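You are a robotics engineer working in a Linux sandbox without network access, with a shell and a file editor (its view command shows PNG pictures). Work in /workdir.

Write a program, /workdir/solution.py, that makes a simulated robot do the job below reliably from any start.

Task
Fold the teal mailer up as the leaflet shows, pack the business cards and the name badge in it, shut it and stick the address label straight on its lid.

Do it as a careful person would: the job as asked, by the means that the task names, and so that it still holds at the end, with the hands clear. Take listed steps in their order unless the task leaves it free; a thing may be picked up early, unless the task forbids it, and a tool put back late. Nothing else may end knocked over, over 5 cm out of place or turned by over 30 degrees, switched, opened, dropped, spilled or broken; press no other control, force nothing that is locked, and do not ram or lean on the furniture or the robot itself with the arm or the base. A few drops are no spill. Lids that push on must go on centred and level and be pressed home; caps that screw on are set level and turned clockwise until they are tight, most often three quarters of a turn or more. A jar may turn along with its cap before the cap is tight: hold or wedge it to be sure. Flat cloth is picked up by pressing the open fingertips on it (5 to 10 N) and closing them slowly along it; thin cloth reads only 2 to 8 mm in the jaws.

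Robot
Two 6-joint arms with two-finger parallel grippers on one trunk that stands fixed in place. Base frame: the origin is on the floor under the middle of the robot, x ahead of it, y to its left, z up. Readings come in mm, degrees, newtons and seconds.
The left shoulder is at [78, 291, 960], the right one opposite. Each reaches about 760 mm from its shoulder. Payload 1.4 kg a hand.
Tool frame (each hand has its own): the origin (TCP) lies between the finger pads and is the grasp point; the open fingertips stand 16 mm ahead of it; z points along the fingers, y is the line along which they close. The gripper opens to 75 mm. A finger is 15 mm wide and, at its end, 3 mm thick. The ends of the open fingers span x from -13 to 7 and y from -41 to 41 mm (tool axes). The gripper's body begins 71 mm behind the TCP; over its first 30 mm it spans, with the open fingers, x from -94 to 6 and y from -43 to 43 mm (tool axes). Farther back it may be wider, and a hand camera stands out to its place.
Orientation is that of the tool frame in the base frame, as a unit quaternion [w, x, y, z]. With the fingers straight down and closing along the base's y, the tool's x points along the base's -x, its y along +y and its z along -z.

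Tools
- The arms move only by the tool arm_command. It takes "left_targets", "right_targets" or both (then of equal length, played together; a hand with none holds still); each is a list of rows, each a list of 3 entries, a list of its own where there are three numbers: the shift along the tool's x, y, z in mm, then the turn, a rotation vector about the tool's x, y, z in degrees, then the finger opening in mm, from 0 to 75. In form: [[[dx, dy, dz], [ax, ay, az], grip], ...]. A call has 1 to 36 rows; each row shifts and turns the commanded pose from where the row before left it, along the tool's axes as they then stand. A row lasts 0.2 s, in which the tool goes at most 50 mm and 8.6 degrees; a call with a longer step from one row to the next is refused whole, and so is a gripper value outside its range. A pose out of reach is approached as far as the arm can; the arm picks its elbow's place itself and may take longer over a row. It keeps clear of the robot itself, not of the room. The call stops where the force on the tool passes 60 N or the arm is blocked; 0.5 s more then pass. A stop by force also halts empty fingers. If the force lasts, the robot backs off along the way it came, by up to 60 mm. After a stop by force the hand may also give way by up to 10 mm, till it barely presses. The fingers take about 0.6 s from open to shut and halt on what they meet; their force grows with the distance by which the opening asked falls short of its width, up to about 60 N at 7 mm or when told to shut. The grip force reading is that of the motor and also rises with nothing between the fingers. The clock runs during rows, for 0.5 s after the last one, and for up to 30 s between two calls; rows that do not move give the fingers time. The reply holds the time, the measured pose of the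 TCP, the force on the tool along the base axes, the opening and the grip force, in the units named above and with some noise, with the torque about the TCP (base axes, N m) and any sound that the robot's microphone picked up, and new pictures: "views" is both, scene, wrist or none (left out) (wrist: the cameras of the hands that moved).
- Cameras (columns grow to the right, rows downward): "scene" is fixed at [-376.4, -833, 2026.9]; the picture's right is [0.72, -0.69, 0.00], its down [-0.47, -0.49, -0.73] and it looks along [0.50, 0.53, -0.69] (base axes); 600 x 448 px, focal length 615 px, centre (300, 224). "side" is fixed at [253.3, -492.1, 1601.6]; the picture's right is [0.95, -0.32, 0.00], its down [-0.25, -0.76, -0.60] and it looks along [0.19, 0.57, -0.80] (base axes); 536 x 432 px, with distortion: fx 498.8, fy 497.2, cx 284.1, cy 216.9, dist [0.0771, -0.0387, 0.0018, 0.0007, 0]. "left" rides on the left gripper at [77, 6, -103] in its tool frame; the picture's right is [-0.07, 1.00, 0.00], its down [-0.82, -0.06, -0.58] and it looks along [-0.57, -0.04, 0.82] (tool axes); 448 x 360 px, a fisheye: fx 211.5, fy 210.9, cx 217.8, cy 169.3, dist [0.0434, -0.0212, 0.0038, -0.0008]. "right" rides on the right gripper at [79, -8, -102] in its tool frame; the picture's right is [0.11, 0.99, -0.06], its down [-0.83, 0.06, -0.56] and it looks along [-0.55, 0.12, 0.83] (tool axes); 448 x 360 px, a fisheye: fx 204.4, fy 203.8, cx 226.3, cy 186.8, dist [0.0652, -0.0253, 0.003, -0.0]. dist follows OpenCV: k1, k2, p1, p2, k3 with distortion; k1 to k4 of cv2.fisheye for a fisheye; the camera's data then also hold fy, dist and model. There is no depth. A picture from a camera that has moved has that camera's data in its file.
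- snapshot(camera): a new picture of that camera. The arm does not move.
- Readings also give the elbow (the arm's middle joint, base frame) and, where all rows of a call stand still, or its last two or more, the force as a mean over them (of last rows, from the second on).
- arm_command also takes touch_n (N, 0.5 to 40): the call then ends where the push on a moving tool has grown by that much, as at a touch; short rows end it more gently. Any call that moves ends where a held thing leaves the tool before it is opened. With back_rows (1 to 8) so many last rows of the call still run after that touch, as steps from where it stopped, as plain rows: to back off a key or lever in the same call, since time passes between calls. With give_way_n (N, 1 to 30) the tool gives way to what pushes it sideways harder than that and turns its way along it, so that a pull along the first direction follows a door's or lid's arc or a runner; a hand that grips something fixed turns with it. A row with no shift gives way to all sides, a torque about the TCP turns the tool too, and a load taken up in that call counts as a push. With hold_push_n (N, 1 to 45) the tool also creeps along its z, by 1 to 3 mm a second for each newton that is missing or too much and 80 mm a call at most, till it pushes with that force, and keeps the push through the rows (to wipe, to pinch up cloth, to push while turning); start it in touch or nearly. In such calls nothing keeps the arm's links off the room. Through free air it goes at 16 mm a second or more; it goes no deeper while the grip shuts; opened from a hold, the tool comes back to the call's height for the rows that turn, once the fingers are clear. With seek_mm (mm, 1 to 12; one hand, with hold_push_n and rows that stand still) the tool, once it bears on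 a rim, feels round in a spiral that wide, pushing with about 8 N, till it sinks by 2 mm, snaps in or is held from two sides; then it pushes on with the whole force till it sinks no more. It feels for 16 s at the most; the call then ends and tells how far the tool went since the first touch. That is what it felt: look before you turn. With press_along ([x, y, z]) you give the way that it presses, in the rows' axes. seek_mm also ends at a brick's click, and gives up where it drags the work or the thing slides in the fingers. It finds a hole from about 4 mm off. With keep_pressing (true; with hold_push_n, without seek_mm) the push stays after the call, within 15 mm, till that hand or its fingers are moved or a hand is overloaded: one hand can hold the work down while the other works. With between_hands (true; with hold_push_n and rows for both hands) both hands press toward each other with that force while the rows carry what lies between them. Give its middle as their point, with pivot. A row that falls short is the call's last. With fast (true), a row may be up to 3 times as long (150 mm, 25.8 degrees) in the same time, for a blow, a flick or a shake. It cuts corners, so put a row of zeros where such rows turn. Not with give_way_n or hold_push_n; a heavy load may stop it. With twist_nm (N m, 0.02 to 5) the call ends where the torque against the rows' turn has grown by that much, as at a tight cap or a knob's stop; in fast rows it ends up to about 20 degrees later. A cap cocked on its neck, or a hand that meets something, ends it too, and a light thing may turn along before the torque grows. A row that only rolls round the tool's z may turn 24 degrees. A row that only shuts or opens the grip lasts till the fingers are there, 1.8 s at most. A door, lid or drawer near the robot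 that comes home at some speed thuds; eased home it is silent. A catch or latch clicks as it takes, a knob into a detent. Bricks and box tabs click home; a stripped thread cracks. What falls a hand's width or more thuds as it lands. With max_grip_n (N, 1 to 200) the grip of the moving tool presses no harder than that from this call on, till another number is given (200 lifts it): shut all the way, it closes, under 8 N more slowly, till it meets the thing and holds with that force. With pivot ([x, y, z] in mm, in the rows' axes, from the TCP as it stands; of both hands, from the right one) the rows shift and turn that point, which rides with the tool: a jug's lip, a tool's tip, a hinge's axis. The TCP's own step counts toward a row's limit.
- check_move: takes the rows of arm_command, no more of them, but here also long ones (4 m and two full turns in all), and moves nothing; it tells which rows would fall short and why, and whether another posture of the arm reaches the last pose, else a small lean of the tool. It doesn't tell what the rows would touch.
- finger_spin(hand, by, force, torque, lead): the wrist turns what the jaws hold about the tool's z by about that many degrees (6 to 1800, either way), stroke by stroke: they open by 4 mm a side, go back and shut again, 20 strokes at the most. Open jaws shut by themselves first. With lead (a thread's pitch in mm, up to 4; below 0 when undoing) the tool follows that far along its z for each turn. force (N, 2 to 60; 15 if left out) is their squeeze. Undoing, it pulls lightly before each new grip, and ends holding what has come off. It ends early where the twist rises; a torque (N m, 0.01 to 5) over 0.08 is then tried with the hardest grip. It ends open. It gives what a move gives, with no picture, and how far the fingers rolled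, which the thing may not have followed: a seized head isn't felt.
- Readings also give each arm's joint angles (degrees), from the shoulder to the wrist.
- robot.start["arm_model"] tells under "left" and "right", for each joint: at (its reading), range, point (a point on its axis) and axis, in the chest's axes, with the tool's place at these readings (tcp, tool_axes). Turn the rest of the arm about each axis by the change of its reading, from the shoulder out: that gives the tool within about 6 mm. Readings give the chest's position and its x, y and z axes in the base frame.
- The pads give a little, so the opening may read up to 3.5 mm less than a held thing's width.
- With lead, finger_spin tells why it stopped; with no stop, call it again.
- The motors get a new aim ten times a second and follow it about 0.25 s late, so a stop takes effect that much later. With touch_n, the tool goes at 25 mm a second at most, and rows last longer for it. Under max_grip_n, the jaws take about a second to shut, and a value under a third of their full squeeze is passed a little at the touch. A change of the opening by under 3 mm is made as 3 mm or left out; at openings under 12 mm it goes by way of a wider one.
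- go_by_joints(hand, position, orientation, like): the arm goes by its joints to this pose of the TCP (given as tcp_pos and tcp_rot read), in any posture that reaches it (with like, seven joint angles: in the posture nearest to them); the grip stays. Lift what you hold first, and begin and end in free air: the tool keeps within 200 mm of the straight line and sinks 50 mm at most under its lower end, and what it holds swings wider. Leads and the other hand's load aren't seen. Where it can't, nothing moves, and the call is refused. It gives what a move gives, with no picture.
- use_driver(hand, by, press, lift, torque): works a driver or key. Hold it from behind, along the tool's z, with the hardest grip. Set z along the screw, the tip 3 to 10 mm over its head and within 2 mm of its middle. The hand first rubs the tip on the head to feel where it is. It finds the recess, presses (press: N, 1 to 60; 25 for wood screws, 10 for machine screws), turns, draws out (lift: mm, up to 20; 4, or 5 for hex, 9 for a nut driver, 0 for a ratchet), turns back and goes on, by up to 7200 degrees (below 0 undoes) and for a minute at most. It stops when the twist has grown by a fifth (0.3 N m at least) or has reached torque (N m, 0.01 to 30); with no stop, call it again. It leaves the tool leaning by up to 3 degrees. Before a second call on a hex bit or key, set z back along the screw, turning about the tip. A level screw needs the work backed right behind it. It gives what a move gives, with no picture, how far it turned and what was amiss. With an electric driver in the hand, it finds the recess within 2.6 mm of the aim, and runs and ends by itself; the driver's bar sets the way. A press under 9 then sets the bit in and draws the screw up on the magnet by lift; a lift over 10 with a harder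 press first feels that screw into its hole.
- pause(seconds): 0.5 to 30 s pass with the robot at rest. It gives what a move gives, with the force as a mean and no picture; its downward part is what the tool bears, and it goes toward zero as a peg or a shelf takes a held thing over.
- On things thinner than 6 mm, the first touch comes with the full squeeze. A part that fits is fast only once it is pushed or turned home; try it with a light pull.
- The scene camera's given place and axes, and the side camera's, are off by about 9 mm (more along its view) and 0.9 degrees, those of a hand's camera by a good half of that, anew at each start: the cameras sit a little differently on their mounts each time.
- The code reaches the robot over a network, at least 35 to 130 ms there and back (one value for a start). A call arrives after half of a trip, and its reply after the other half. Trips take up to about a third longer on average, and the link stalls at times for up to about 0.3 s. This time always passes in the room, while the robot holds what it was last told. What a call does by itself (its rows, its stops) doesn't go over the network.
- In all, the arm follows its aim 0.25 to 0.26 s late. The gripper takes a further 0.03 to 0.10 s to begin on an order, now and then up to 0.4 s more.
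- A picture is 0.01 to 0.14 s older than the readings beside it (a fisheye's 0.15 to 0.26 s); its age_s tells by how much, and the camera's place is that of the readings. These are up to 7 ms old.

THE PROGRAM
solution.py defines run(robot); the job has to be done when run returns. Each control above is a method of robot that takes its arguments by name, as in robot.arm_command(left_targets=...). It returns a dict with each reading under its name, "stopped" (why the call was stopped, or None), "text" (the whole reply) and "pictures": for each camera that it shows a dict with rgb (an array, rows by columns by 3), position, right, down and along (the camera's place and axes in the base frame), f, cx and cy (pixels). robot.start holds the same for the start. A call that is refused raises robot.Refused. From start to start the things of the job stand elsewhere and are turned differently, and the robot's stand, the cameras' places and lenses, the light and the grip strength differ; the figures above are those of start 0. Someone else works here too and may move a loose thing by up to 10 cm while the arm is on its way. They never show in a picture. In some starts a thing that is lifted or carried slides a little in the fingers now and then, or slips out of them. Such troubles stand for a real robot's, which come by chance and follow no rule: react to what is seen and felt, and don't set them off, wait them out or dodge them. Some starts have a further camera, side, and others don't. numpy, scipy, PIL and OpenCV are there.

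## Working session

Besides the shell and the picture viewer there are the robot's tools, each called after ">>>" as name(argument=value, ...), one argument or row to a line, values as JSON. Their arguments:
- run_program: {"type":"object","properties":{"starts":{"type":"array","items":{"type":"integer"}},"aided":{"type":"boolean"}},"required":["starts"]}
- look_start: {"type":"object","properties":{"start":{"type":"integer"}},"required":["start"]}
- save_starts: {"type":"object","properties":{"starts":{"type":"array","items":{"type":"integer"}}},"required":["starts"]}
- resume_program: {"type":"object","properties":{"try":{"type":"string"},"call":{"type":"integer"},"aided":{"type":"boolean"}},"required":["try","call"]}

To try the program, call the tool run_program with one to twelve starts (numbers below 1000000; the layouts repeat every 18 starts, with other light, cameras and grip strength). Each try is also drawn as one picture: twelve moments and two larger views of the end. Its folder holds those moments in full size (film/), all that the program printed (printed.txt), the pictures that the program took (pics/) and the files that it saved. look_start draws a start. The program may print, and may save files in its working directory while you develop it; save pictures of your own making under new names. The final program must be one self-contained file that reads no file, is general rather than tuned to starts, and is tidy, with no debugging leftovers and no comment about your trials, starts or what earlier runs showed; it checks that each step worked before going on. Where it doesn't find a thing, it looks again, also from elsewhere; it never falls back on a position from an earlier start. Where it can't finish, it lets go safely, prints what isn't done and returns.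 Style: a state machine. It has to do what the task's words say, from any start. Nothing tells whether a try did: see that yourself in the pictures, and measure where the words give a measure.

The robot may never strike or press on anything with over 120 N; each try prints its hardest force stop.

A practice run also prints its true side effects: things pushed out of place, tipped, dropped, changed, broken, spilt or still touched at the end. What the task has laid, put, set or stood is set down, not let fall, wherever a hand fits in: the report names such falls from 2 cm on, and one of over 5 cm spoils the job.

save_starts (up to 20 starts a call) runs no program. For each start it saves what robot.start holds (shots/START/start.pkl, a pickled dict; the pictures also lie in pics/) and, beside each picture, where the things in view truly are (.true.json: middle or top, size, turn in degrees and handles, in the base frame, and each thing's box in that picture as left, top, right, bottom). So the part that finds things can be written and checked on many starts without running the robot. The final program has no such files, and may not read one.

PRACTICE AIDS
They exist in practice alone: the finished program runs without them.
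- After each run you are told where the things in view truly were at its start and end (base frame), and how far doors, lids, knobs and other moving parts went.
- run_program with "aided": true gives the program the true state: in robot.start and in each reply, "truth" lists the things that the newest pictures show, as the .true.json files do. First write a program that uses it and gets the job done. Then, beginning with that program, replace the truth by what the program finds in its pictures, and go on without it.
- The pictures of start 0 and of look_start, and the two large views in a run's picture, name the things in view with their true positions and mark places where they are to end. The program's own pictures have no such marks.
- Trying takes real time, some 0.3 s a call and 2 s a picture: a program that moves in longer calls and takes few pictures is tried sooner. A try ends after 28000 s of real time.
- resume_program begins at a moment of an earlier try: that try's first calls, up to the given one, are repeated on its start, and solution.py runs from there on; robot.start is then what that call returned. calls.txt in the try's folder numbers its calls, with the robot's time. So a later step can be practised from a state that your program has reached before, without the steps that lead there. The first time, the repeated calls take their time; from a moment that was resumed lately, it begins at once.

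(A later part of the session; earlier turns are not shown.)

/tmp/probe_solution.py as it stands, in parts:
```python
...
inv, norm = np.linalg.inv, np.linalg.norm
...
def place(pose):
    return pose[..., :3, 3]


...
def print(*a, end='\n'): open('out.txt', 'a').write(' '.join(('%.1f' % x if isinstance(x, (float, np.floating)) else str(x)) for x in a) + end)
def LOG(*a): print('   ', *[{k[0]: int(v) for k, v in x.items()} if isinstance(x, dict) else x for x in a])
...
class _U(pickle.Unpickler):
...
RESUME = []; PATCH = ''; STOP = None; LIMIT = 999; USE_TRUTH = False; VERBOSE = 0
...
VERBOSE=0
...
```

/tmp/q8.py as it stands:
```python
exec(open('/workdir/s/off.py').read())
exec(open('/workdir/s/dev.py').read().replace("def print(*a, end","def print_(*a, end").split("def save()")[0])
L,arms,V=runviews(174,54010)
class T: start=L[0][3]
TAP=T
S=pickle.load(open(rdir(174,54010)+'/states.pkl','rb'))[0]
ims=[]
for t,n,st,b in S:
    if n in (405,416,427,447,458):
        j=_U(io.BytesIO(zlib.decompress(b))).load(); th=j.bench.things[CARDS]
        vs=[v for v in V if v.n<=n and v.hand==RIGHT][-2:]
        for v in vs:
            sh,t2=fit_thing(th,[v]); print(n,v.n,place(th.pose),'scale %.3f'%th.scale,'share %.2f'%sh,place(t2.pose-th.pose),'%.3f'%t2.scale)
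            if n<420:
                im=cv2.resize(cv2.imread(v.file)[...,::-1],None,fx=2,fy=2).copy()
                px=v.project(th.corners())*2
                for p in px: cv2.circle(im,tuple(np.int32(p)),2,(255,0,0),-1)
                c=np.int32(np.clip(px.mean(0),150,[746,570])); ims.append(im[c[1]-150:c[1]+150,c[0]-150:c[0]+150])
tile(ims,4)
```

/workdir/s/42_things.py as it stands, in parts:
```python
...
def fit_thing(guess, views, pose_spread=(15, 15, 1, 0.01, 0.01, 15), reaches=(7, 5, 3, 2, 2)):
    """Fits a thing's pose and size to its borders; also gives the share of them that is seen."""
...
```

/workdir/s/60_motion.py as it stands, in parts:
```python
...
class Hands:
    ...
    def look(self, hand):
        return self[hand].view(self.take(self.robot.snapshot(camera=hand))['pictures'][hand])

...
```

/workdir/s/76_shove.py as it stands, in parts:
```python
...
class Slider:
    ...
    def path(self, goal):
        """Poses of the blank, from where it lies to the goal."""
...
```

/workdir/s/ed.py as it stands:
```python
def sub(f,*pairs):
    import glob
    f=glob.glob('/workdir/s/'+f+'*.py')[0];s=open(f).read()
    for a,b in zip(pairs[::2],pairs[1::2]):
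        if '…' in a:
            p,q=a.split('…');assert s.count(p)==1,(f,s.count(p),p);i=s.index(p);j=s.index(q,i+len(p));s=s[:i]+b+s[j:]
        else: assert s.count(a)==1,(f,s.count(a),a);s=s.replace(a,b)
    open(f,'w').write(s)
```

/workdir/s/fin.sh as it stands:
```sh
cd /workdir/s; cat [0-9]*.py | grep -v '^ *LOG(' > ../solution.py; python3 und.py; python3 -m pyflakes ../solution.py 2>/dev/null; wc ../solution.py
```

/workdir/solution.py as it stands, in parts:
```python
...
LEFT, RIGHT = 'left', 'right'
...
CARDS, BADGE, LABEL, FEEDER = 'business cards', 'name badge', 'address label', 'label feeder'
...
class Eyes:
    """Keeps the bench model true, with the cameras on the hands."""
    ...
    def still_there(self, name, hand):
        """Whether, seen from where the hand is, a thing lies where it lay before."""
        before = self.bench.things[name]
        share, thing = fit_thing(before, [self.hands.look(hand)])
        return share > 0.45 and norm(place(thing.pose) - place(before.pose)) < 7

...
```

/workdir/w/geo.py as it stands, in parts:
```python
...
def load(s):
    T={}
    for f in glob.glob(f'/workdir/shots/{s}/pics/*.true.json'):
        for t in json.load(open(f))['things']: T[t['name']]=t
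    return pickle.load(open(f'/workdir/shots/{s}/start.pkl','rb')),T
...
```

View /workdir/w/a.png

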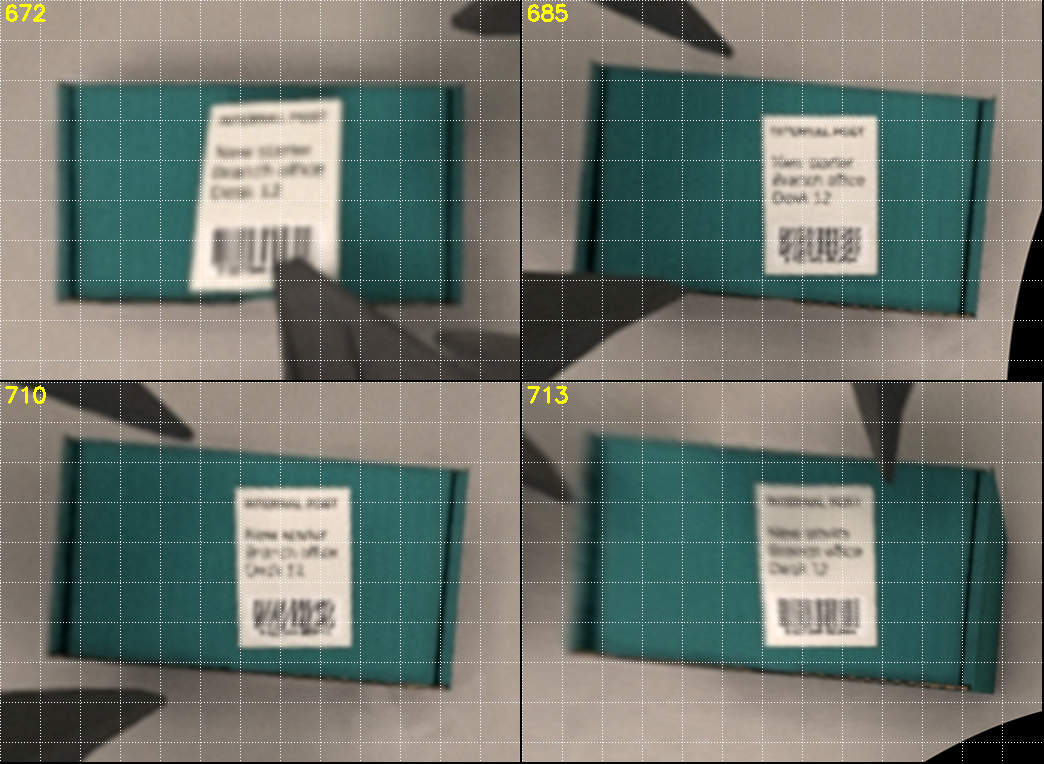

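```bash
cd /workdir/s; sed -i 's/^L,arms,V=runviews(174,54010)/L=getlog(174,54010);arms,V,_=getviews(L)\nfor h in HANDS: arms[h].errors=L[-1][4][h][4]\nfor v in V: arms[v.hand].correct(v)/' /tmp/q8.py; python3 /tmp/q8.py; grep -n "def pick_script" -A8 72_handling.py;  grep -n "def spot" -A18 65_eyes.py
```

```text
405 401 [ 566.9 -166.2  778.4] scale 1.037 share 0.91 [ 0. -0.  0.] 1.039
405 405 [ 566.9 -166.2  778.4] scale 1.037 share 0.57 [-0.4  7.6  0.2] 1.054
416 412 [ 567.5 -167.2  778.5] scale 1.038 share 0.91 [-0.  0.  0.] 1.041
416 416 [ 567.5 -167.2  778.5] scale 1.038 share 0.55 [-1.3  7.4  0.1] 1.049
427 423 [ 567.3 -167.5  778.6] scale 1.038 share 0.90 [-0. -0.  0.] 1.040
427 427 [ 567.3 -167.5  778.6] scale 1.038 share 0.57 [-0.8  8.3  0.1] 1.048
447 443 [ 567.3 -166.9  778.7] scale 1.042 share 0.92 [-0. -0.  0.] 1.044
447 447 [ 567.3 -166.9  778.7] scale 1.042 share 0.60 [0.7 9.5 0.2] 1.059
458 454 [ 567.2 -166.7  778.8] scale 1.040 share 0.89 [ 0. -0.  0.] 1.042
458 458 [ 567.2 -166.7  778.8] scale 1.040 share 0.60 [-1.3  7.5  0.1] 1.050
8:def pick_script(hand, item, hold):
9-    """Brings the open jaws down round an item."""
10-    wide = min(item.size[Y] + 22, WIDE_OPEN)
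11-    return [Step(hand, [Way(shift(0, 0, 45) @ hold, wide)], True), Step(hand, [Way(hold, wide, speed=10)] * 2)]
12-
13-
14-def put_script(hand, grip, hold, depth, seat=np.eye(4)):
15-    """Brings an item in along its length, so much above its seat, and sets it down."""
16-    def at(x, z, opening=grip, back=0.0, speed=8):
122:    def spot(self, name, views, top, least=SURE):
123-        """Searches pictures for a thing whose top is at this height when it lies flat, and notes it."""
124-        score, thing = max((spot_thing(name, view, top) for view in views), key=lambda find: find[0])
125-        if name == BADGE and score <= least:
126-            top += BADGE_ON_EDGE.size[Z] - LOOKS[BADGE].size[Z]
127-            score, thing = max((spot_thing(name, view, top, True) for view in views), key=lambda find: find[0])
128-            stands_free = self.bench.distance(thing.face(), (MAILER,) + ITEMS).min() > 10
129-            least = SURE_ON_EDGE if stands_free else SURE_IN_CLUTTER
130-        return self.note(thing) if score > least else None
131-
132-    def find(self, name, hand):
133-        """A close look at a thing; where it is not, wider looks from other sides."""
134-        top = place(self.bench.things[name].pose)[Z] - self.bench.things[name].size[Z] + LOOKS[name].size[Z]
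135-        screens = self.bench.mailer.blocks() if name in ITEMS else ()
136-        for distance, stray in ((210, 0), (320, 0), (320, 0.5), (360, 0.5), (360, 0.8)):
137-            for _ in range(2):
138-                last = place(self.bench.things[name].pose)
139-                direction = UP + 0.3 * unit(SHOULDER[hand] - last) + self.random.normal(0, stray, 3) * [1, 1, 0]
140-                self.aim(hand, self.bench.things[name].face(), direction, distance, screens)
```

```bash
cd /workdir/s && grep -n "class Eyes" -A12 65_eyes.py && cat > /tmp/e.py <<'E'
import sys; sys.path.insert(0,'/workdir/s')
from ed import sub
sub('65','''        """Whether, seen from where the hand is, a thing lies where it lay before."""
        before = self.bench.things[name]
        share, thing = fit_thing(before, [self.hands.look(hand)])
        return share > 0.45 and norm(place(thing.pose) - place(before.pose)) < 7
''','''        """Whether, seen from where the hand is, a thing lies where it lay before.

        Where it was missed and then found again, the two viewpoints disagree, and that is allowed for."""
        before = self.bench.things[name]
        false_alarms = min(sum(norm(spot - place(before.pose)) < 4 for spot in self.missed_at), 3)
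        share, thing = fit_thing(before, [self.hands.look(hand)])
        if share > 0.45 - 0.04 * false_alarms and norm(place(thing.pose - before.pose)) < 7 + 2.5 * false_alarms:
            return True
        self.missed_at.append(place(before.pose))
        return False
''')
E
python3 /tmp/e.py
```

```text
8:class Eyes:
9-    """Keeps the bench model true, with the cameras on the hands."""
10-    LOOKOUTS = ((330, 480), (430, 300), (400, 100), (300, 30), (300, 200))
11-
12-    def __init__(self, hands):
13-        self.hands, self.bench, self.random = hands, hands.bench, hands.random
14-        self.fixed = {'floor'}                  # creases that can no longer move
15-
16-    def look_round(self, hand):
17-        views = []
18-        for x, y in self.LOOKOUTS:
19-            self.hands.go(hand, lookout(hand, x, -y * SIDE[hand], 1000), WIDE_OPEN)
20-            views.append(self.hands.look(hand))
```

```bash
cd /workdir/s && cat > /tmp/e.py <<'E'
import sys; sys.path.insert(0,'/workdir/s')
from ed import sub
sub('65','''        self.fixed = {'floor'}                  # creases that can no longer move
''','''        self.fixed = {'floor'}                  # creases that can no longer move
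        self.missed_at = []                     # places from which a thing seemed to have gone
''')
E
python3 /tmp/e.py && cat >> /tmp/q8.py <<'E'
class H: pass
e=Eyes.__new__(Eyes); e.missed_at=[]; e.hands=H()
for t,n,st,b in S:
    if n in (405,416,427,447,458):
        e.bench=_U(io.BytesIO(zlib.decompress(b))).load().bench; e.hands.look=lambda h:[v for v in V if v.n==n][0]
        print(n,e.still_there(CARDS,RIGHT),end='; ')
E
python3 /tmp/q8.py | tail -1; echo; sh fin.sh && mkdir -p /workdir/bak/175 && cp [0-9]*.py /workdir/bak/175/ && cp ../solution.py /workdir/bak/175/solution_final.py && cd .. && python3 -c "import solution" && grep -c "LOG(\|VERBOSE\|RESUME" solution.py; md5sum solution.py
```

```text
405 False; 416 True; 427 True; 447 False; 458 True; 
  2717  16850 142842 ../solution.py
0
6ffc79d2932ab8a1e44a1970abe95b55  solution.py
```

>>> run_program(
  starts=[54001,54003,54005,54007,54009,54011,54013,54015,54017],
)

```text
start 54001: the program ran to its end; ended at 1583 s after 658 calls; force stops 0; side effects: none; picture: runs/175_start54001/film.png
truly, at the start (base frame, mm): teal mailer middle [407.0, -38.0, 754.0], turned -111.0 degrees; business cards middle [647.0, -264.0, 762.0], turned 76.0 degrees; teal mailer inside top [411.0, -40.0, 755.0], turned -111.0 degrees; name badge middle [434.0, -304.0, 761.0], turned 25.0 degrees; address label middle [601.0, 254.0, 828.0], turned -121.0 degrees; name slat middle [347.0, -552.0, 770.0], turned -97.0 degrees; name slat middle [384.0, -556.0, 770.0], turned -97.0 degrees; teal mailer front wall middle [329.0, -8.0, 754.0], turned to 0.0 degrees (shut 90.0, open 0.0); name slat middle [422.0, -561.0, 770.0], turned -97.0 degrees; teal mailer left front ear middle [374.0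, 106.0, 754.0], turned to -0.0 degrees (shut 90.0, open 0.0); slat holder middle [441.0, -563.0, 760.0], turned -97.0 degrees; name slat middle [460.0, -566.0, 770.0], turned -97.0 degrees; teal mailer left outer wall middle [454.0, 83.0, 754.0], turned to 0.0 degrees (shut 90.0, open 0.0); teal mailer right front ear middle [286.0, -123.0, 754.0], turned to -0.0 degrees (shut 90.0, open 0.0); teal mailer left wall top middle [465.0, 112.0, 754.0], turned to 0.0 degrees (shut 90.0, open 0.0); name slat middle [498.0, -570.0, 770.0], turned -97.0 degrees
truly, at the end (base frame, mm): teal mailer middle [457.0, -34.0, 754.0], turned -76.0 degrees; business cards middle [472.0, -67.0, 764.0], turned 13.0 degrees; teal mailer inside top [460.0, -33.0, 755.0], turned -76.0 degrees; address label middle [458.0, -52.0, 811.0], turned -76.0 degrees; name slat middle [347.0, -552.0, 770.0], turned -97.0 degrees; name slat middle [384.0, -556.0, 770.0], turned -97.0 degrees; name slat middle [422.0, -561.0, 770.0], turned -97.0 degrees; slat holder middle [441.0, -563.0, 760.0], turned -97.0 degrees; name slat middle [460.0, -566.0, 770.0], turned -97.0 degrees; name slat middle [498.0, -570.0, 770.0], turned -97.0 degrees; teal mailer right wall top middle [480.0, -130.0, 812.0], turned to 89.8 degrees (shut 90.0, open 0.0); teal mailer right front ear middle [450.0, -137.0, 781.0], turned to 89.5 degrees (shut 90.0, open 0.0); teal mailer right outer wall middle [480.0, -132.0, 783.0], turned to 89.6 degrees (shut 90.0, open 0.0); teal mailer right inner wall middle [479.0, -127.0, 783.0], turned to 90.0 degrees (shut 90.0, open 0.0); teal mailer right lid wing middle [477.0, -119.0, 788.0], turned to 103.0 degrees (shut 90.0, open 0.0); name slat middle [535.0, -575.0, 770.0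], turned -97.0 degrees
truly, parts that move: teal mailer front wall turns from 90 (shut) to 0 (open) degrees: 0 at the start, 0 to 147 on the way, 89.6 at the end; teal mailer left front ear turns from 90 (shut) to 0 (open) degrees: -0 at the start, -22.2 to 145.7 on the way, 89.5 at the end; teal mailer left outer wall turns from 90 (shut) to 0 (open) degrees: 0 at the start, 0 to 90.5 on the way, 89.6 at the end; teal mailer right front ear turns from 90 (shut) to 0 (open) degrees: -0 at the start, -22.2 to 150.6 on the way, 89.5 at the end; teal mailer left wall top turns from 90 (shut) to 0 (open) degrees: 0 at the start, -0.2 to 103.2 on the way, 87.7 at the end; teal mailer right inner wall turns from 90 (shut) to 0 (open) degrees: 0 at the start, 0 to 109.6 on the way, 90 at the end; teal mailer left inner wall turns from 90 (shut) to 0 (open) degrees: 0 at the start, 0 to 106.4 on the way, 92.2 at the end; teal mailer right wall top turns from 90 (shut) to 0 (open) degrees: 0 at the start, 0 to 101.3 on the way, 89.8 at the end

start 54003: the program ran to its end; ended at 1594 s after 649 calls; force stops 0; side effects: none; picture: runs/175_start54003/film.png
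truly, at the start (base frame, mm): teal mailer middle [485.0, 89.0, 753.0], turned -2.0 degrees; business cards middle [444.0, -182.0, 761.0], turned 105.0 degrees; teal mailer inside top [485.0, 93.0, 754.0], turned -2.0 degrees; name badge middle [704.0, -81.0, 760.0], turned 123.0 degrees; address label middle [441.0, 427.0, 828.0], turned -68.0 degrees; teal mailer left lid wing middle [377.0, 261.0, 753.0], turned to 0.0 degrees (shut 90.0, open 0.0); teal mailer left back ear middle [365.0, 176.0, 753.0], turned to 0.0 degrees (shut 90.0, open 0.0); teal mailer left front ear middle [360.0, 11.0, 753.0], turned to -0.0 degrees (shut 90.0, open 0.0); teal mailer left wall top middle [324.0, 95.0, 753.0], turned to 0.0 degrees (shut 90.0, open 0.0); teal mailer left inner wall middle [293.0, 96.0, 753.0], turned to 0.0 degrees (shut 90.0, open 0.0); teal mailer left outer wall middle [355.0, 94.0, 753.0], turned to -0.0 degrees (shut 90.0, open 0.0); teal mailer lid middle [491.0, 256.0, 753.0], turned to -0.0 degrees (shut 90.0, open 0.0); teal mailer back wall middle [488.0, 173.0, 753.0], turned to -0.0 degrees (shut 90.0, open 0.0); teal mailer front wall middle [482.0, 6.0, 753.0], turned to 0.0 degrees (shut 90.0, open 0.0); teal mailer tuck flap middle [493.0, 336.0, 753.0], turned to -0.0 degrees (shut 90.0, open 0.0); label feeder middle [482.0, 444.0, 790.0], turned -68.0 degrees
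truly, at the end (base frame, mm): teal mailer middle [448.0, 76.0, 753.0], turned -85.0 degrees; business cards middle [459.0, 44.0, 763.0], turned -174.0 degrees; name badge middle [453.0, 117.0, 762.0], turned 5.0 degrees; address label middle [449.0, 55.0, 811.0], turned -83.0 degrees; name slat middle [458.0, -429.0, 770.0], turned -78.0 degrees; label feeder middle [482.0, 444.0, 790.0], turned -68.0 degrees; teal mailer left wall top middle [439.0, 175.0, 811.0], turned to 95.8 degrees (shut 90.0, open 0.0); name slat middle [497.0, -421.0, 770.0], turned -78.0 degrees; teal mailer left front ear middle [408.0, 172.0, 781.0], turned to 89.5 degrees (shut 90.0, open 0.0); teal mailer left outer wall middle [439.0, 177.0, 783.0], turned to 89.6 degrees (shut 90.0, open 0.0); teal mailer left inner wall middle [440.0, 172.0, 783.0], turned to 83.5 degrees (shut 90.0, open 0.0); teal mailer left lid wing middle [440.0, 164.0, 788.0], turned to 103.0 degrees (shut 90.0, open 0.0); name slat middle [536.0, -413.0, 770.0], turned -78.0 degrees; teal mailer left back ear middle [470.0, 177.0, 781.0], turned to 89.5 degrees (shut 90.0, open 0.0); slat holder middle [556.0, -409.0, 760.0], turned -78.0 degrees; name slat middle [576.0, -405.0, 770.0], turned -78.0 degrees
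truly, parts that move: teal mailer left lid wing turns from 90 (shut) to 0 (open) degrees: 0 at the start, 0 to 172 on the way, 103 at the end; teal mailer left back ear turns from 90 (shut) to 0 (open) degrees: 0 at the start, -27.6 to 154.9 on the way, 89.5 at the end; teal mailer left front ear turns from 90 (shut) to 0 (open) degrees: -0 at the start, -19 to 160.6 on the way, 89.5 at the end; teal mailer left wall top turns from 90 (shut) to 0 (open) degrees: 0 at the start, -0.2 to 102.9 on the way, 95.8 at the end; teal mailer left inner wall turns from 90 (shut) to 0 (open) degrees: 0 at the start, 0 to 105.4 on the way, 83.5 at the end; teal mailer left outer wall turns from 90 (shut) to 0 (open) degrees: -0 at the start, -0 to 90.5 on the way, 89.6 at the end; teal mailer lid turns from 90 (shut) to 0 (open) degrees: -0 at the start, -14.4 to 91.4 on the way, 91.4 at the end; teal mailer back wall turns from 90 (shut) to 0 (open) degrees: -0 at the start, -0 to 152.1 on the way, 90.8 at the end

start 54005: the program ran to its end; ended at 1431 s after 633 calls; force stops 0; side effects: none; picture: runs/175_start54005/film.png
truly, at the start (base frame, mm): teal mailer middle [428.0, 38.0, 754.0], turned -95.0 degrees; business cards middle [471.0, -292.0, 762.0], turned 172.0 degrees; teal mailer inside top [432.0, 38.0, 755.0], turned -95.0 degrees; name badge middle [328.0, -326.0, 761.0], turned 157.0 degrees; address label middle [622.0, 307.0, 828.0], turned -91.0 degrees; teal mailer left front ear middle [358.0, 168.0, 754.0], turned to -0.0 degrees (shut 90.0, open 0.0); teal mailer front wall middle [345.0, 46.0, 754.0], turned to 0.0 degrees (shut 90.0, open 0.0); teal mailer left outer wall middle [440.0, 168.0, 754.0], turned to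 0.0 degrees (shut 90.0, open 0.0); teal mailer left wall top middle [443.0, 199.0, 754.0], turned to 0.0 degrees (shut 90.0, open 0.0); teal mailer left inner wall middle [446.0, 229.0, 754.0], turned to 0.0 degrees (shut 90.0, open 0.0); teal mailer right front ear middle [334.0, -76.0, 754.0], turned to -0.0 degrees (shut 90.0, open 0.0); teal mailer right inner wall middle [410.0, -153.0, 754.0], turned to 0.0 degrees (shut 90.0, open 0.0); teal mailer right wall top middle [413.0, -122.0, 754.0], turned to 0.0 degrees (shut 90.0, open 0.0); teal mailer left back ear middle [522.0, 152.0, 754.0], turned to 0.0 degrees (shut 90.0, open 0.0); teal mailer right outer wall middle [416.0, -91.0, 754.0], turned to 0.0 degrees (shut 90.0, open 0.0); teal mailer back wall middle [512.0, 30.0, 754.0], turned to -0.0 degrees (shut 90.0, open 0.0)
truly, at the end (base frame, mm): teal mailer middle [485.0, -57.0, 754.0], turned -97.0 degrees; business cards middle [486.0, -93.0, 764.0], turned 172.0 degrees; teal mailer inside top [489.0, -58.0, 755.0], turned -97.0 degrees; address label middle [479.0, -74.0, 811.0], turned -97.0 degrees; name slat middle [329.0, -491.0, 770.0], turned -100.0 degrees; name slat middle [366.0, -498.0, 770.0], turned -100.0 degrees; name slat middle [403.0, -504.0, 770.0], turned -100.0 degrees; name slat middle [440.0, -510.0, 770.0], turned -100.0 degrees; slat holder middle [421.0, -507.0, 760.0], turned -100.0 degrees; name slat middle [476.0, -517.0, 770.0], turned -100.0 degrees; teal mailer right wall top middle [473.0, -155.0, 812.0], turned to 95.6 degrees (shut 90.0, open 0.0); name slat middle [513.0, -523.0, 770.0], turned -100.0 degrees; teal mailer right front ear middle [442.0, -151.0, 782.0], turned to 89.5 degrees (shut 90.0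, open 0.0); teal mailer right outer wall middle [473.0, -158.0, 783.0], turned to 89.6 degrees (shut 90.0, open 0.0); teal mailer right inner wall middle [473.0, -152.0, 783.0], turned to 83.6 degrees (shut 90.0, open 0.0); teal mailer right lid wing middle [474.0, -144.0, 789.0], turned to 102.9 degrees (shut 90.0, open 0.0)
truly, parts that move: teal mailer left front ear turns from 90 (shut) to 0 (open) degrees: -0 at the start, -22.9 to 147.5 on the way, 89.5 at the end; teal mailer front wall turns from 90 (shut) to 0 (open) degrees: 0 at the start, 0 to 147.3 on the way, 89.5 at the end; teal mailer left outer wall turns from 90 (shut) to 0 (open) degrees: 0 at the start, 0 to 90.5 on the way, 89.6 at the end; teal mailer left wall top turns from 90 (shut) to 0 (open) degrees: 0 at the start, -0.2 to 103.4 on the way, 96.3 at the end; teal mailer left inner wall turns from 90 (shut) to 0 (open) degrees: 0 at the start, 0 to 107.2 on the way, 83.2 at the end; teal mailer right front ear turns from 90 (shut) to 0 (open) degrees: -0 at the start, -22.9 to 153.6 on the way, 89.5 at the end; teal mailer right inner wall turns from 90 (shut) to 0 (open) degrees: 0 at the start, 0 to 105.7 on the way, 83.6 at the end; teal mailer right wall top turns from 90 (shut) to 0 (open) degrees: 0 at the start, 0 to 101.6 on the way, 95.6 at the end

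start 54007: the program ran to its end; ended at 1536 s after 679 calls; force stops 0; side effects: none; picture: runs/175_start54007/film.png
truly, at the start (base frame, mm): teal mailer middle [468.0, 7.0, 760.0], turned -81.0 degrees; business cards middle [363.0, -247.0, 768.0], turned -74.0 degrees; teal mailer inside top [472.0, 7.0, 761.0], turned -81.0 degrees; name badge middle [630.0, -266.0, 768.0], turned -122.0 degrees; address label middle [525.0, 267.0, 835.0], turned -57.0 degrees; teal mailer left front ear middle [368.0, 116.0, 760.0], turned to -0.0 degrees (shut 90.0, open 0.0); teal mailer front wall middle [385.0, -6.0, 760.0], turned to 0.0 degrees (shut 90.0, open 0.0); teal mailer left outer wall middle [448.0, 135.0, 760.0], turned to 0.0 degrees (shut 90.0, open 0.0); teal mailer left wall top middle [444.0, 166.0, 760.0], turned to 0.0 degrees (shut 90.0, open 0.0); teal mailer right front ear middle [405.0, -127.0, 760.0], turned to -0.0 degrees (shut 90.0, open 0.0); teal mailer left inner wall middle [439.0, 197.0, 760.0], turned to 0.0 degrees (shut 90.0, open 0.0); teal mailer right outer wall middle [487.0, -122.0, 760.0], turned to 0.0 degrees (shut 90.0, open 0.0); teal mailer right wall top middle [492.0, -153.0, 760.0], turned to 0.0 degrees (shut 90.0, open 0.0); teal mailer right inner wall middle [497.0, -183.0, 760.0], turned to 0.0 degrees (shut 90.0, open 0.0); teal mailer left back ear middle [531.0, 140.0, 760.0], turned to 0.0 degrees (shut 90.0, open 0.0); teal mailer back wall middle [551.0, 19.0, 760.0], turned to -0.0 degrees (shut 90.0, open 0.0)
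truly, at the end (base frame, mm): teal mailer middle [486.0, -55.0, 760.0], turned -96.0 degrees; business cards middle [484.0, -85.0, 770.0], turned 174.0 degrees; teal mailer inside top [490.0, -55.0, 761.0], turned -96.0 degrees; name badge middle [497.0, -15.0, 770.0], turned 175.0 degrees; address label middle [481.0, -73.0, 817.0], turned -96.0 degrees; name slat middle [428.0, -494.0, 776.0], turned -87.0 degrees; name slat middle [465.0, -492.0, 776.0], turned -87.0 degrees; name slat middle [502.0, -489.0, 776.0], turned -87.0 degrees; teal mailer right wall top middle [476.0, -153.0, 818.0], turned to 95.2 degrees (shut 90.0, open 0.0); slat holder middle [520.0, -488.0, 766.0], turned -87.0 degrees; teal mailer right front ear middle [445.0, -150.0, 788.0], turned to 89.5 degrees (shut 90.0, open 0.0); name slat middle [539.0, -487.0, 776.0], turned -87.0 degrees; label feeder middle [562.0, 290.0, 797.0], turned -56.0 degrees; teal mailer right outer wall middle [476.0, -156.0, 789.0], turned to 89.6 degrees (shut 90.0, open 0.0); teal mailer right inner wall middle [476.0, -150.0, 789.0], turned to 84.1 degrees (shut 90.0, open 0.0); teal mailer right lid wing middle [477.0, -142.0, 795.0], turned to 103.0 degrees (shut 90.0, open 0.0)
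truly, parts that move: teal mailer left front ear turns from 90 (shut) to 0 (open) degrees: -0 at the start, -14.4 to 149.5 on the way, 89.5 at the end; teal mailer front wall turns from 90 (shut) to 0 (open) degrees: 0 at the start, 0 to 144.9 on the way, 89.3 at the end; teal mailer left outer wall turns from 90 (shut) to 0 (open) degrees: 0 at the start, 0 to 90.5 on the way, 89.6 at the end; teal mailer left wall top turns from 90 (shut) to 0 (open) degrees: 0 at the start, -0.2 to 103.7 on the way, 96.5 at the end; teal mailer right front ear turns from 90 (shut) to 0 (open) degrees: -0 at the start, -0.7 to 147.9 on the way, 89.5 at the end; teal mailer left inner wall turns from 90 (shut) to 0 (open) degrees: 0 at the start, 0 to 103.8 on the way, 83.3 at the end; teal mailer right outer wall turns from 90 (shut) to 0 (open) degrees: 0 at the start, 0 to 90.6 on the way, 89.6 at the end; teal mailer right wall top turns from 90 (shut) to 0 (open) degrees: 0 at the start, 0 to 103.1 on the way, 95.2 at the end

start 54009: the program ran to its end; ended at 1575 s after 661 calls; force stops 0; side effects: none; picture: runs/175_start54009/film.png
truly, at the start (base frame, mm): teal mailer middle [445.0, 104.0, 743.0], turned -92.0 degrees; business cards middle [576.0, -151.0, 751.0], turned 20.0 degrees; teal mailer inside top [449.0, 104.0, 744.0], turned -92.0 degrees; name badge middle [704.0, -105.0, 750.0], turned -92.0 degrees; address label middle [589.0, 427.0, 818.0], turned -109.0 degrees; teal mailer left front ear middle [367.0, 230.0, 743.0], turned to -0.0 degrees (shut 90.0, open 0.0); teal mailer left outer wall middle [450.0, 234.0, 743.0], turned to 0.0 degrees (shut 90.0, open 0.0); teal mailer left wall top middle [451.0, 266.0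, 743.0], turned to 0.0 degrees (shut 90.0, open 0.0); teal mailer left inner wall middle [452.0, 296.0, 743.0], turned to 0.0 degrees (shut 90.0, open 0.0); teal mailer front wall middle [361.0, 108.0, 743.0], turned to 0.0 degrees (shut 90.0, open 0.0); teal mailer left back ear middle [532.0, 224.0, 743.0], turned to 0.0 degrees (shut 90.0, open 0.0); teal mailer back wall middle [529.0, 101.0, 743.0], turned to -0.0 degrees (shut 90.0, open 0.0); teal mailer right front ear middle [358.0, -15.0, 743.0], turned to -0.0 degrees (shut 90.0, open 0.0); teal mailer left lid wing middle [617.0, 212.0, 743.0], turned to 0.0 degrees (shut 90.0, open 0.0); teal mailer right outer wall middle [440.0, -25.0, 743.0], turned to 0.0 degrees (shut 90.0, open 0.0); teal mailer lid middle [612.0, 98.0, 743.0], turned to -0.0 degrees (shut 90.0, open 0.0)
truly, at the end (base frame, mm): teal mailer middle [478.0, 121.0, 743.0], turned -92.0 degrees; business cards middle [486.0, 86.0, 753.0], turned 0.0 degrees; teal mailer inside top [482.0, 121.0, 744.0], turned -92.0 degrees; name badge middle [477.0, 160.0, 752.0], turned -179.0 degrees; address label middle [474.0, 97.0, 800.0], turned -92.0 degrees; teal mailer left wall top middle [481.0, 220.0, 801.0], turned to 96.3 degrees (shut 90.0, open 0.0); teal mailer left front ear middle [450.0, 221.0, 771.0], turned to 89.5 degrees (shut 90.0, open 0.0); teal mailer left outer wall middle [481.0, 222.0, 772.0], turned to 89.6 degrees (shut 90.0, open 0.0); teal mailer left lid wing middle [480.0, 209.0, 778.0], turned to 103.0 degrees (shut 90.0, open 0.0); teal mailer left inner wall middle [481.0, 217.0, 772.0], turned to 83.5 degrees (shut 90.0, open 0.0); name slat middle [558.0, -371.0, 758.0], turned -78.0 degrees; teal mailer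 left back ear middle [511.0, 219.0, 770.0], turned to 89.5 degrees (shut 90.0, open 0.0); teal mailer front wall middle [422.0, 123.0, 772.0], turned to 89.4 degrees (shut 90.0, open 0.0); teal mailer tuck flap middle [424.0, 123.0, 771.0], turned to 88.3 degrees (shut 90.0, open 0.0); teal mailer lid middle [478.0, 121.0, 799.0], turned to 91.2 degrees (shut 90.0, open 0.0); name slat middle [593.0, -363.0, 758.0], turned -78.0 degrees
truly, parts that move: teal mailer left front ear turns from 90 (shut) to 0 (open) degrees: -0 at the start, -8.7 to 147.7 on the way, 89.5 at the end; teal mailer left outer wall turns from 90 (shut) to 0 (open) degrees: 0 at the start, 0 to 90.5 on the way, 89.6 at the end; teal mailer left wall top turns from 90 (shut) to 0 (open) degrees: 0 at the start, -0.2 to 102.9 on the way, 96.3 at the end; teal mailer left inner wall turns from 90 (shut) to 0 (open) degrees: 0 at the start, 0 to 106.7 on the way, 83.5 at the end; teal mailer front wall turns from 90 (shut) to 0 (open) degrees: 0 at the start, 0 to 146.4 on the way, 89.4 at the end; teal mailer left back ear turns from 90 (shut) to 0 (open) degrees: 0 at the start, -11.4 to 160.8 on the way, 89.5 at the end; teal mailer back wall turns from 90 (shut) to 0 (open) degrees: -0 at the start, -0 to 146.8 on the way, 91 at the end; teal mailer right front ear turns from 90 (shut) to 0 (open) degrees: -0 at the start, -20.3 to 147.7 on the way, 89.5 at the end
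lay_out_blank: the business cards moved

start 54011: the program ran to its end; ended at 1470 s after 628 calls; force stops 0; side effects: none; picture: runs/175_start54011/film.png
truly, at the start (base frame, mm): teal mailer middle [403.0, 37.0, 756.0], turned -106.0 degrees; business cards middle [391.0, -313.0, 764.0], turned -107.0 degrees; teal mailer inside top [407.0, 36.0, 757.0], turned -106.0 degrees; name badge middle [592.0, -224.0, 763.0], turned -152.0 degrees; address label middle [528.0, 324.0, 831.0], turned -118.0 degrees; teal mailer front wall middle [322.0, 59.0, 756.0], turned to 0.0 degrees (shut 90.0, open 0.0); teal mailer left front ear middle [357.0, 177.0, 756.0], turned to -0.0 degrees (shut 90.0, open 0.0); teal mailer left outer wall middle [438.0, 162.0, 756.0], turned to 0.0 degrees (shut 90.0, open 0.0); teal mailer left wall top middle [446.0, 192.0, 756.0], turned to 0.0 degrees (shut 90.0, open 0.0); teal mailer right inner wall middle [351.0, -148.0, 756.0], turned to 0.0 degrees (shut 90.0, open 0.0); teal mailer right wall top middle [359.0, -119.0, 756.0], turned to 0.0 degrees (shut 90.0, open 0.0); teal mailer right front ear middle [290.0, -59.0, 756.0], turned to -0.0 degrees (shut 90.0, open 0.0); teal mailer right outer wall middle [368.0, -89.0, 756.0], turned to 0.0 degrees (shut 90.0, open 0.0); teal mailer left inner wall middle [455.0, 222.0, 756.0], turned to 0.0 degrees (shut 90.0, open 0.0); teal mailer back wall middle [484.0, 14.0, 756.0], turned to -0.0 degrees (shut 90.0, open 0.0); teal mailer left back ear middle [515.0, 132.0, 756.0], turned to 0.0 degrees (shut 90.0, open 0.0)
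truly, at the end (base frame, mm): teal mailer middle [463.0, -57.0, 756.0], turned -97.0 degrees; teal mailer inside top [467.0, -57.0, 757.0], turned -97.0 degrees; name badge middle [473.0, -16.0, 765.0], turned 173.0 degrees; address label middle [457.0, -75.0, 814.0], turned -96.0 degrees; name slat middle [388.0, -493.0, 773.0], turned -91.0 degrees; name slat middle [427.0, -493.0, 773.0], turned -91.0 degrees; name slat middle [467.0, -494.0, 773.0], turned -91.0 degrees; slat holder middle [486.0, -494.0, 763.0], turned -91.0 degrees; teal mailer right wall top middle [450.0, -154.0, 814.0], turned to 95.7 degrees (shut 90.0, open 0.0); name slat middle [506.0, -495.0, 773.0], turned -91.0 degrees; teal mailer right front ear middle [419.0, -150.0, 784.0], turned to 89.5 degrees (shut 90.0, open 0.0); teal mailer right outer wall middle [450.0, -157.0, 786.0], turned to 89.6 degrees (shut 90.0, open 0.0); teal mailer right inner wall middle [451.0, -152.0, 786.0], turned to 83.6 degrees (shut 90.0, open 0.0); teal mailer right lid wing middle [451.0, -143.0, 791.0], turned to 103.0 degrees (shut 90.0, open 0.0); label feeder middle [566.0, 303.0, 793.0], turned -118.0 degrees; name slat middle [545.0, -495.0, 773.0], turned -91.0 degrees
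truly, parts that move: teal mailer front wall turns from 90 (shut) to 0 (open) degrees: 0 at the start, 0 to 147 on the way, 89.5 at the end; teal mailer left front ear turns from 90 (shut) to 0 (open) degrees: -0 at the start, -22.2 to 161.6 on the way, 89.5 at the end; teal mailer left outer wall turns from 90 (shut) to 0 (open) degrees: 0 at the start, 0 to 90.5 on the way, 89.6 at the end; teal mailer left wall top turns from 90 (shut) to 0 (open) degrees: 0 at the start, -0.3 to 102.8 on the way, 95.8 at the end; teal mailer right inner wall turns from 90 (shut) to 0 (open) degrees: 0 at the start, 0 to 104.6 on the way, 83.6 at the end; teal mailer right wall top turns from 90 (shut) to 0 (open) degrees: 0 at the start, 0 to 103.4 on the way, 95.7 at the end; teal mailer right front ear turns from 90 (shut) to 0 (open) degrees: -0 at the start, -22.2 to 154.5 on the way, 89.5 at the end; teal mailer right outer wall turns from 90 (shut) to 0 (open) degrees: 0 at the start, 0 to 90.5 on the way, 89.6 at the end

start 54013: the program ran to its end; ended at 1984 s after 781 calls; force stops 0; side effects: none; picture: runs/175_start54013/film.png
truly, at the start (base frame, mm): teal mailer middle [425.0, 39.0, 751.0], turned 134.0 degrees; business cards middle [621.0, -413.0, 759.0], turned 14.0 degrees; teal mailer inside top [422.0, 36.0, 752.0], turned 134.0 degrees; name badge middle [422.0, -337.0, 758.0], turned -51.0 degrees; address label middle [456.0, 261.0, 825.0], turned -99.0 degrees; teal mailer right outer wall middle [335.0, 133.0, 751.0], turned to 0.0 degrees (shut 90.0, open 0.0); teal mailer right back ear middle [281.0, 71.0, 751.0], turned to 0.0 degrees (shut 90.0, open 0.0); teal mailer right wall top middle [314.0, 156.0, 751.0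], turned to 0.0 degrees (shut 90.0, open 0.0); teal mailer right inner wall middle [292.0, 178.0, 751.0], turned to 0.0 degrees (shut 90.0, open 0.0); teal mailer back wall middle [364.0, -19.0, 751.0], turned to -0.0 degrees (shut 90.0, open 0.0); teal mailer right front ear middle [400.0, 185.0, 751.0], turned to -0.0 degrees (shut 90.0, open 0.0); teal mailer right lid wing middle [224.0, 6.0, 751.0], turned to 0.0 degrees (shut 90.0, open 0.0); teal mailer front wall middle [485.0, 97.0, 751.0], turned to 0.0 degrees (shut 90.0, open 0.0); teal mailer lid middle [304.0, -76.0, 751.0], turned to -0.0 degrees (shut 90.0, open 0.0); teal mailer tuck flap middle [246.0, -131.0, 751.0], turned to -0.0 degrees (shut 90.0, open 0.0); teal mailer left lid wing middle [382.0, -160.0, 751.0], turned to 0.0 degrees (shut 90.0, open 0.0)
truly, at the end (base frame, mm): teal mailer middle [479.0, -57.0, 751.0], turned -97.0 degrees; teal mailer inside top [483.0, -57.0, 752.0], turned -97.0 degrees; name badge middle [493.0, -18.0, 760.0], turned -6.0 degrees; address label middle [473.0, -76.0, 808.0], turned -97.0 degrees; name slat middle [386.0, -547.0, 766.0], turned -88.0 degrees; name slat middle [420.0, -529.0, 766.0], turned -88.0 degrees; label feeder middle [500.0, 254.0, 788.0], turned -98.0 degrees; name slat middle [456.0, -544.0, 766.0], turned -88.0 degrees; teal mailer right wall top middle [468.0, -155.0, 809.0], turned to 95.7 degrees (shut 90.0, open 0.0); slat holder middle [474.0, -543.0, 757.0], turned -88.0 degrees; name slat middle [491.0, -543.0, 766.0], turned -88.0 degrees; teal mailer right front ear middle [437.0, -151.0, 779.0], turned to 89.5 degrees (shut 90.0, open 0.0); teal mailer right outer wall middle [467.0, -157.0, 780.0], turned to 89.6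 degrees (shut 90.0, open 0.0); teal mailer right inner wall middle [468.0, -152.0, 780.0], turned to 83.5 degrees (shut 90.0, open 0.0); teal mailer right lid wing middle [469.0, -144.0, 786.0], turned to 103.0 degrees (shut 90.0, open 0.0); name slat middle [527.0, -541.0, 766.0], turned -88.0 degrees
truly, parts that move: teal mailer right outer wall turns from 90 (shut) to 0 (open) degrees: 0 at the start, 0 to 90.5 on the way, 89.6 at the end; teal mailer right back ear turns from 90 (shut) to 0 (open) degrees: 0 at the start, -28.1 to 161.3 on the way, 89.5 at the end; teal mailer right wall top turns from 90 (shut) to 0 (open) degrees: 0 at the start, 0 to 102.8 on the way, 95.7 at the end; teal mailer right inner wall turns from 90 (shut) to 0 (open) degrees: 0 at the start, 0 to 105.6 on the way, 83.5 at the end; teal mailer back wall turns from 90 (shut) to 0 (open) degrees: -0 at the start, -0.4 to 152.8 on the way, 90.7 at the end; teal mailer right front ear turns from 90 (shut) to 0 (open) degrees: -0 at the start, -13.3 to 153.3 on the way, 89.5 at the end; teal mailer right lid wing turns from 90 (shut) to 0 (open) degrees: 0 at the start, -4.8 to 172 on the way, 103 at the end; teal mailer front wall turns from 90 (shut) to 0 (open) degrees: 0 at the start, -0.1 to 144.3 on the way, 89.6 at the end
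fold_ears: there is no clear way
fold_ears: the mailer is not to be made out

start 54015: the program ran to its end; ended at 1566 s after 632 calls; force stops 0; side effects: none; picture: runs/175_start54015/film.png
truly, at the start (base frame, mm): teal mailer middle [376.0, -91.0, 743.0], turned -120.0 degrees; business cards middle [537.0, -317.0, 752.0], turned 100.0 degrees; teal mailer inside top [379.0, -93.0, 744.0], turned -120.0 degrees; name badge middle [382.0, -400.0, 750.0], turned 74.0 degrees; address label middle [638.0, 219.0, 818.0], turned -99.0 degrees; teal mailer front wall middle [304.0, -49.0, 743.0], turned to -0.0 degrees (shut 90.0, open 0.0); teal mailer left front ear middle [367.0, 56.0, 743.0], turned to -0.0 degrees (shut 90.0, open 0.0); name slat middle [276.0, -596.0, 758.0], turned -100.0 degrees; name slat middle [312.0, -602.0, 758.0], turned -100.0 degrees; teal mailer left outer wall middle [441.0, 21.0, 743.0], turned to -0.0 degrees (shut 90.0, open 0.0); teal mailer right front ear middle [243.0, -156.0, 743.0], turned to 0.0 degrees (shut 90.0, open 0.0); name slat middle [347.0, -609.0, 758.0], turned -100.0 degrees; teal mailer left wall top middle [457.0, 48.0, 743.0], turned to -0.0 degrees (shut 90.0, open 0.0); teal mailer left inner wall middle [473.0, 75.0, 743.0], turned to -0.0 degrees (shut 90.0, open 0.0); slat holder middle [365.0, -612.0, 749.0], turned -100.0 degrees; name slat middle [383.0, -615.0, 758.0], turned -100.0 degrees
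truly, at the end (base frame, mm): teal mailer middle [462.0, 6.0, 743.0], turned -89.0 degrees; business cards middle [464.0, -29.0, 753.0], turned 180.0 degrees; teal mailer inside top [466.0, 6.0, 744.0], turned -89.0 degrees; name badge middle [472.0, 44.0, 752.0], turned -179.0 degrees; address label middle [457.0, -14.0, 800.0], turned -88.0 degrees; name slat middle [276.0, -596.0, 758.0], turned -100.0 degrees; name slat middle [312.0, -602.0, 758.0], turned -100.0 degrees; name slat middle [347.0, -609.0, 758.0], turned -100.0 degrees; name slat middle [383.0, -615.0, 758.0], turned -100.0 degrees; slat holder middle [365.0, -612.0, 749.0], turned -100.0 degrees; name slat middle [418.0, -622.0, 758.0], turned -100.0 degrees; teal mailer left wall top middle [461.0, 105.0, 801.0], turned to 95.7 degrees (shut 90.0, open 0.0); name slat middle [453.0, -628.0, 758.0], turned -100.0 degrees; teal mailer right wall top middle [463.0, -93.0, 801.0], turned to 95.7 degrees (shut 90.0, open 0.0); teal mailer left front ear middle [429.0, 104.0, 771.0], turned to 89.5 degrees (shut 90.0, open 0.0); teal mailer right front ear middle [432.0, -93.0, 771.0], turned to 89.5 degrees (shut 90.0, open 0.0)
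truly, parts that move: teal mailer front wall turns from 90 (shut) to 0 (open) degrees: -0 at the start, -0 to 147 on the way, 89.4 at the end; teal mailer left front ear turns from 90 (shut) to 0 (open) degrees: -0 at the start, -22.2 to 139.7 on the way, 89.5 at the end; teal mailer left outer wall turns from 90 (shut) to 0 (open) degrees: -0 at the start, -0 to 90.5 on the way, 89.6 at the end; teal mailer right front ear turns from 90 (shut) to 0 (open) degrees: 0 at the start, -22.2 to 151.4 on the way, 89.5 at the end; teal mailer left wall top turns from 90 (shut) to 0 (open) degrees: -0 at the start, -0.2 to 103.9 on the way, 95.7 at the end; teal mailer left inner wall turns from 90 (shut) to 0 (open) degrees: -0 at the start, -0 to 104.9 on the way, 83.5 at the end; teal mailer right inner wall turns from 90 (shut) to 0 (open) degrees: -0 at the start, -0 to 104.6 on the way, 83.6 at the end; teal mailer right outer wall turns from 90 (shut) to 0 (open) degrees: 0 at the start, 0 to 90.5 on the way, 89.6 at the end
pack: the name badge moved

start 54017: the program ran to its end; ended at 1478 s after 624 calls; force stops 0; side effects: none; picture: runs/175_start54017/film.png
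truly, at the start (base frame, mm): teal mailer middle [468.0, -237.0, 748.0], turned -114.0 degrees; business cards middle [374.0, -532.0, 756.0], turned 155.0 degrees; teal mailer inside top [472.0, -239.0, 749.0], turned -114.0 degrees; name badge middle [618.0, -514.0, 755.0], turned 102.0 degrees; address label middle [693.0, 33.0, 822.0], turned -90.0 degrees; teal mailer right front ear middle [343.0, -315.0, 748.0], turned to -0.0 degrees (shut 90.0, open 0.0); teal mailer left front ear middle [443.0, -92.0, 748.0], turned to -0.0 degrees (shut 90.0, open 0.0); teal mailer front wall middle [392.0, -203.0, 748.0], turned to 0.0 degrees (shut 90.0, open 0.0); teal mailer right wall top middle [402.0, -384.0, 748.0], turned to 0.0 degrees (shut 90.0, open 0.0); teal mailer right outer wall middle [415.0, -356.0, 748.0], turned to 0.0 degrees (shut 90.0, open 0.0); teal mailer right inner wall middle [389.0, -413.0, 748.0], turned to 0.0 degrees (shut 90.0, open 0.0); teal mailer left outer wall middle [521.0, -119.0, 748.0], turned to 0.0 degrees (shut 90.0, open 0.0); teal mailer left wall top middle [534.0, -90.0, 748.0], turned to 0.0 degrees (shut 90.0, open 0.0); teal mailer left inner wall middle [547.0, -62.0, 748.0], turned to 0.0 degrees (shut 90.0, open 0.0); teal mailer right back ear middle [493.0, -383.0, 748.0], turned to 0.0 degrees (shut 90.0, open 0.0); teal mailer back wall middle [545.0, -272.0, 748.0], turned to -0.0 degrees (shut 90.0, open 0.0)
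truly, at the end (base frame, mm): teal mailer middle [459.0, -141.0, 748.0], turned -80.0 degrees; teal mailer inside top [463.0, -140.0, 749.0], turned -80.0 degrees; name badge middle [462.0, -100.0, 757.0], turned -170.0 degrees; address label middle [461.0, -160.0, 805.0], turned -79.0 degrees; teal mailer right wall top middle [477.0, -238.0, 806.0], turned to 95.6 degrees (shut 90.0, open 0.0); teal mailer right outer wall middle [477.0, -240.0, 777.0], turned to 89.6 degrees (shut 90.0, open 0.0); teal mailer right lid wing middle [475.0, -227.0, 783.0], turned to 103.0 degrees (shut 90.0, open 0.0); teal mailer right inner wall middle [477.0, -235.0, 777.0], turned to 83.7 degrees (shut 90.0, open 0.0); teal mailer front wall middle [405.0, -151.0, 776.0], turned to 89.4 degrees (shut 90.0, open 0.0); teal mailer right back ear middle [507.0, -232.0, 775.0], turned to 89.5 degrees (shut 90.0, open 0.0); teal mailer tuck flap middle [407.0, -151.0, 776.0], turned to 88.0 degrees (shut 90.0, open 0.0); teal mailer lid middle [460.0, -141.0, 804.0], turned to 91.5 degrees (shut 90.0, open 0.0); teal mailer back wall middle [513.0, -131.0, 777.0], turned to 90.7 degrees (shut 90.0, open 0.0); name slat middle [343.0, -700.0, 764.0], turned -105.0 degrees; teal mailer left wall top middle [441.0, -44.0, 806.0], turned to 95.5 degrees (shut 90.0, open 0.0); teal mailer left front ear middle [411.0, -50.0, 775.0], turned to 89.5 degrees (shut 90.0, open 0.0)
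truly, parts that move: teal mailer right front ear turns from 90 (shut) to 0 (open) degrees: -0 at the start, -12.1 to 152.3 on the way, 89.5 at the end; teal mailer left front ear turns from 90 (shut) to 0 (open) degrees: -0 at the start, -12.1 to 159.7 on the way, 89.5 at the end; teal mailer front wall turns from 90 (shut) to 0 (open) degrees: 0 at the start, 0 to 143.8 on the way, 89.4 at the end; teal mailer right wall top turns from 90 (shut) to 0 (open) degrees: 0 at the start, 0 to 103 on the way, 95.6 at the end; teal mailer right outer wall turns from 90 (shut) to 0 (open) degrees: 0 at the start, 0 to 90.5 on the way, 89.6 at the end; teal mailer right inner wall turns from 90 (shut) to 0 (open) degrees: 0 at the start, 0 to 107.7 on the way, 83.7 at the end; teal mailer left outer wall turns from 90 (shut) to 0 (open) degrees: 0 at the start, 0 to 90.5 on the way, 89.6 at the end; teal mailer left wall top turns from 90 (shut) to 0 (open) degrees: 0 at the start, -0.2 to 102.8 on the way, 95.5 at the end
```

```bash
cd /workdir; md5sum solution.py; wc solution.py; ls runs | tail -12
```

```text
6ffc79d2932ab8a1e44a1970abe95b55  solution.py
  2717  16850 142842 solution.py
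174_start5406
174_start5414
174_start720015
175_start54001
175_start54003
175_start54005
175_start54007
175_start54009
175_start54011
175_start54013
175_start54015
175_start54017
```

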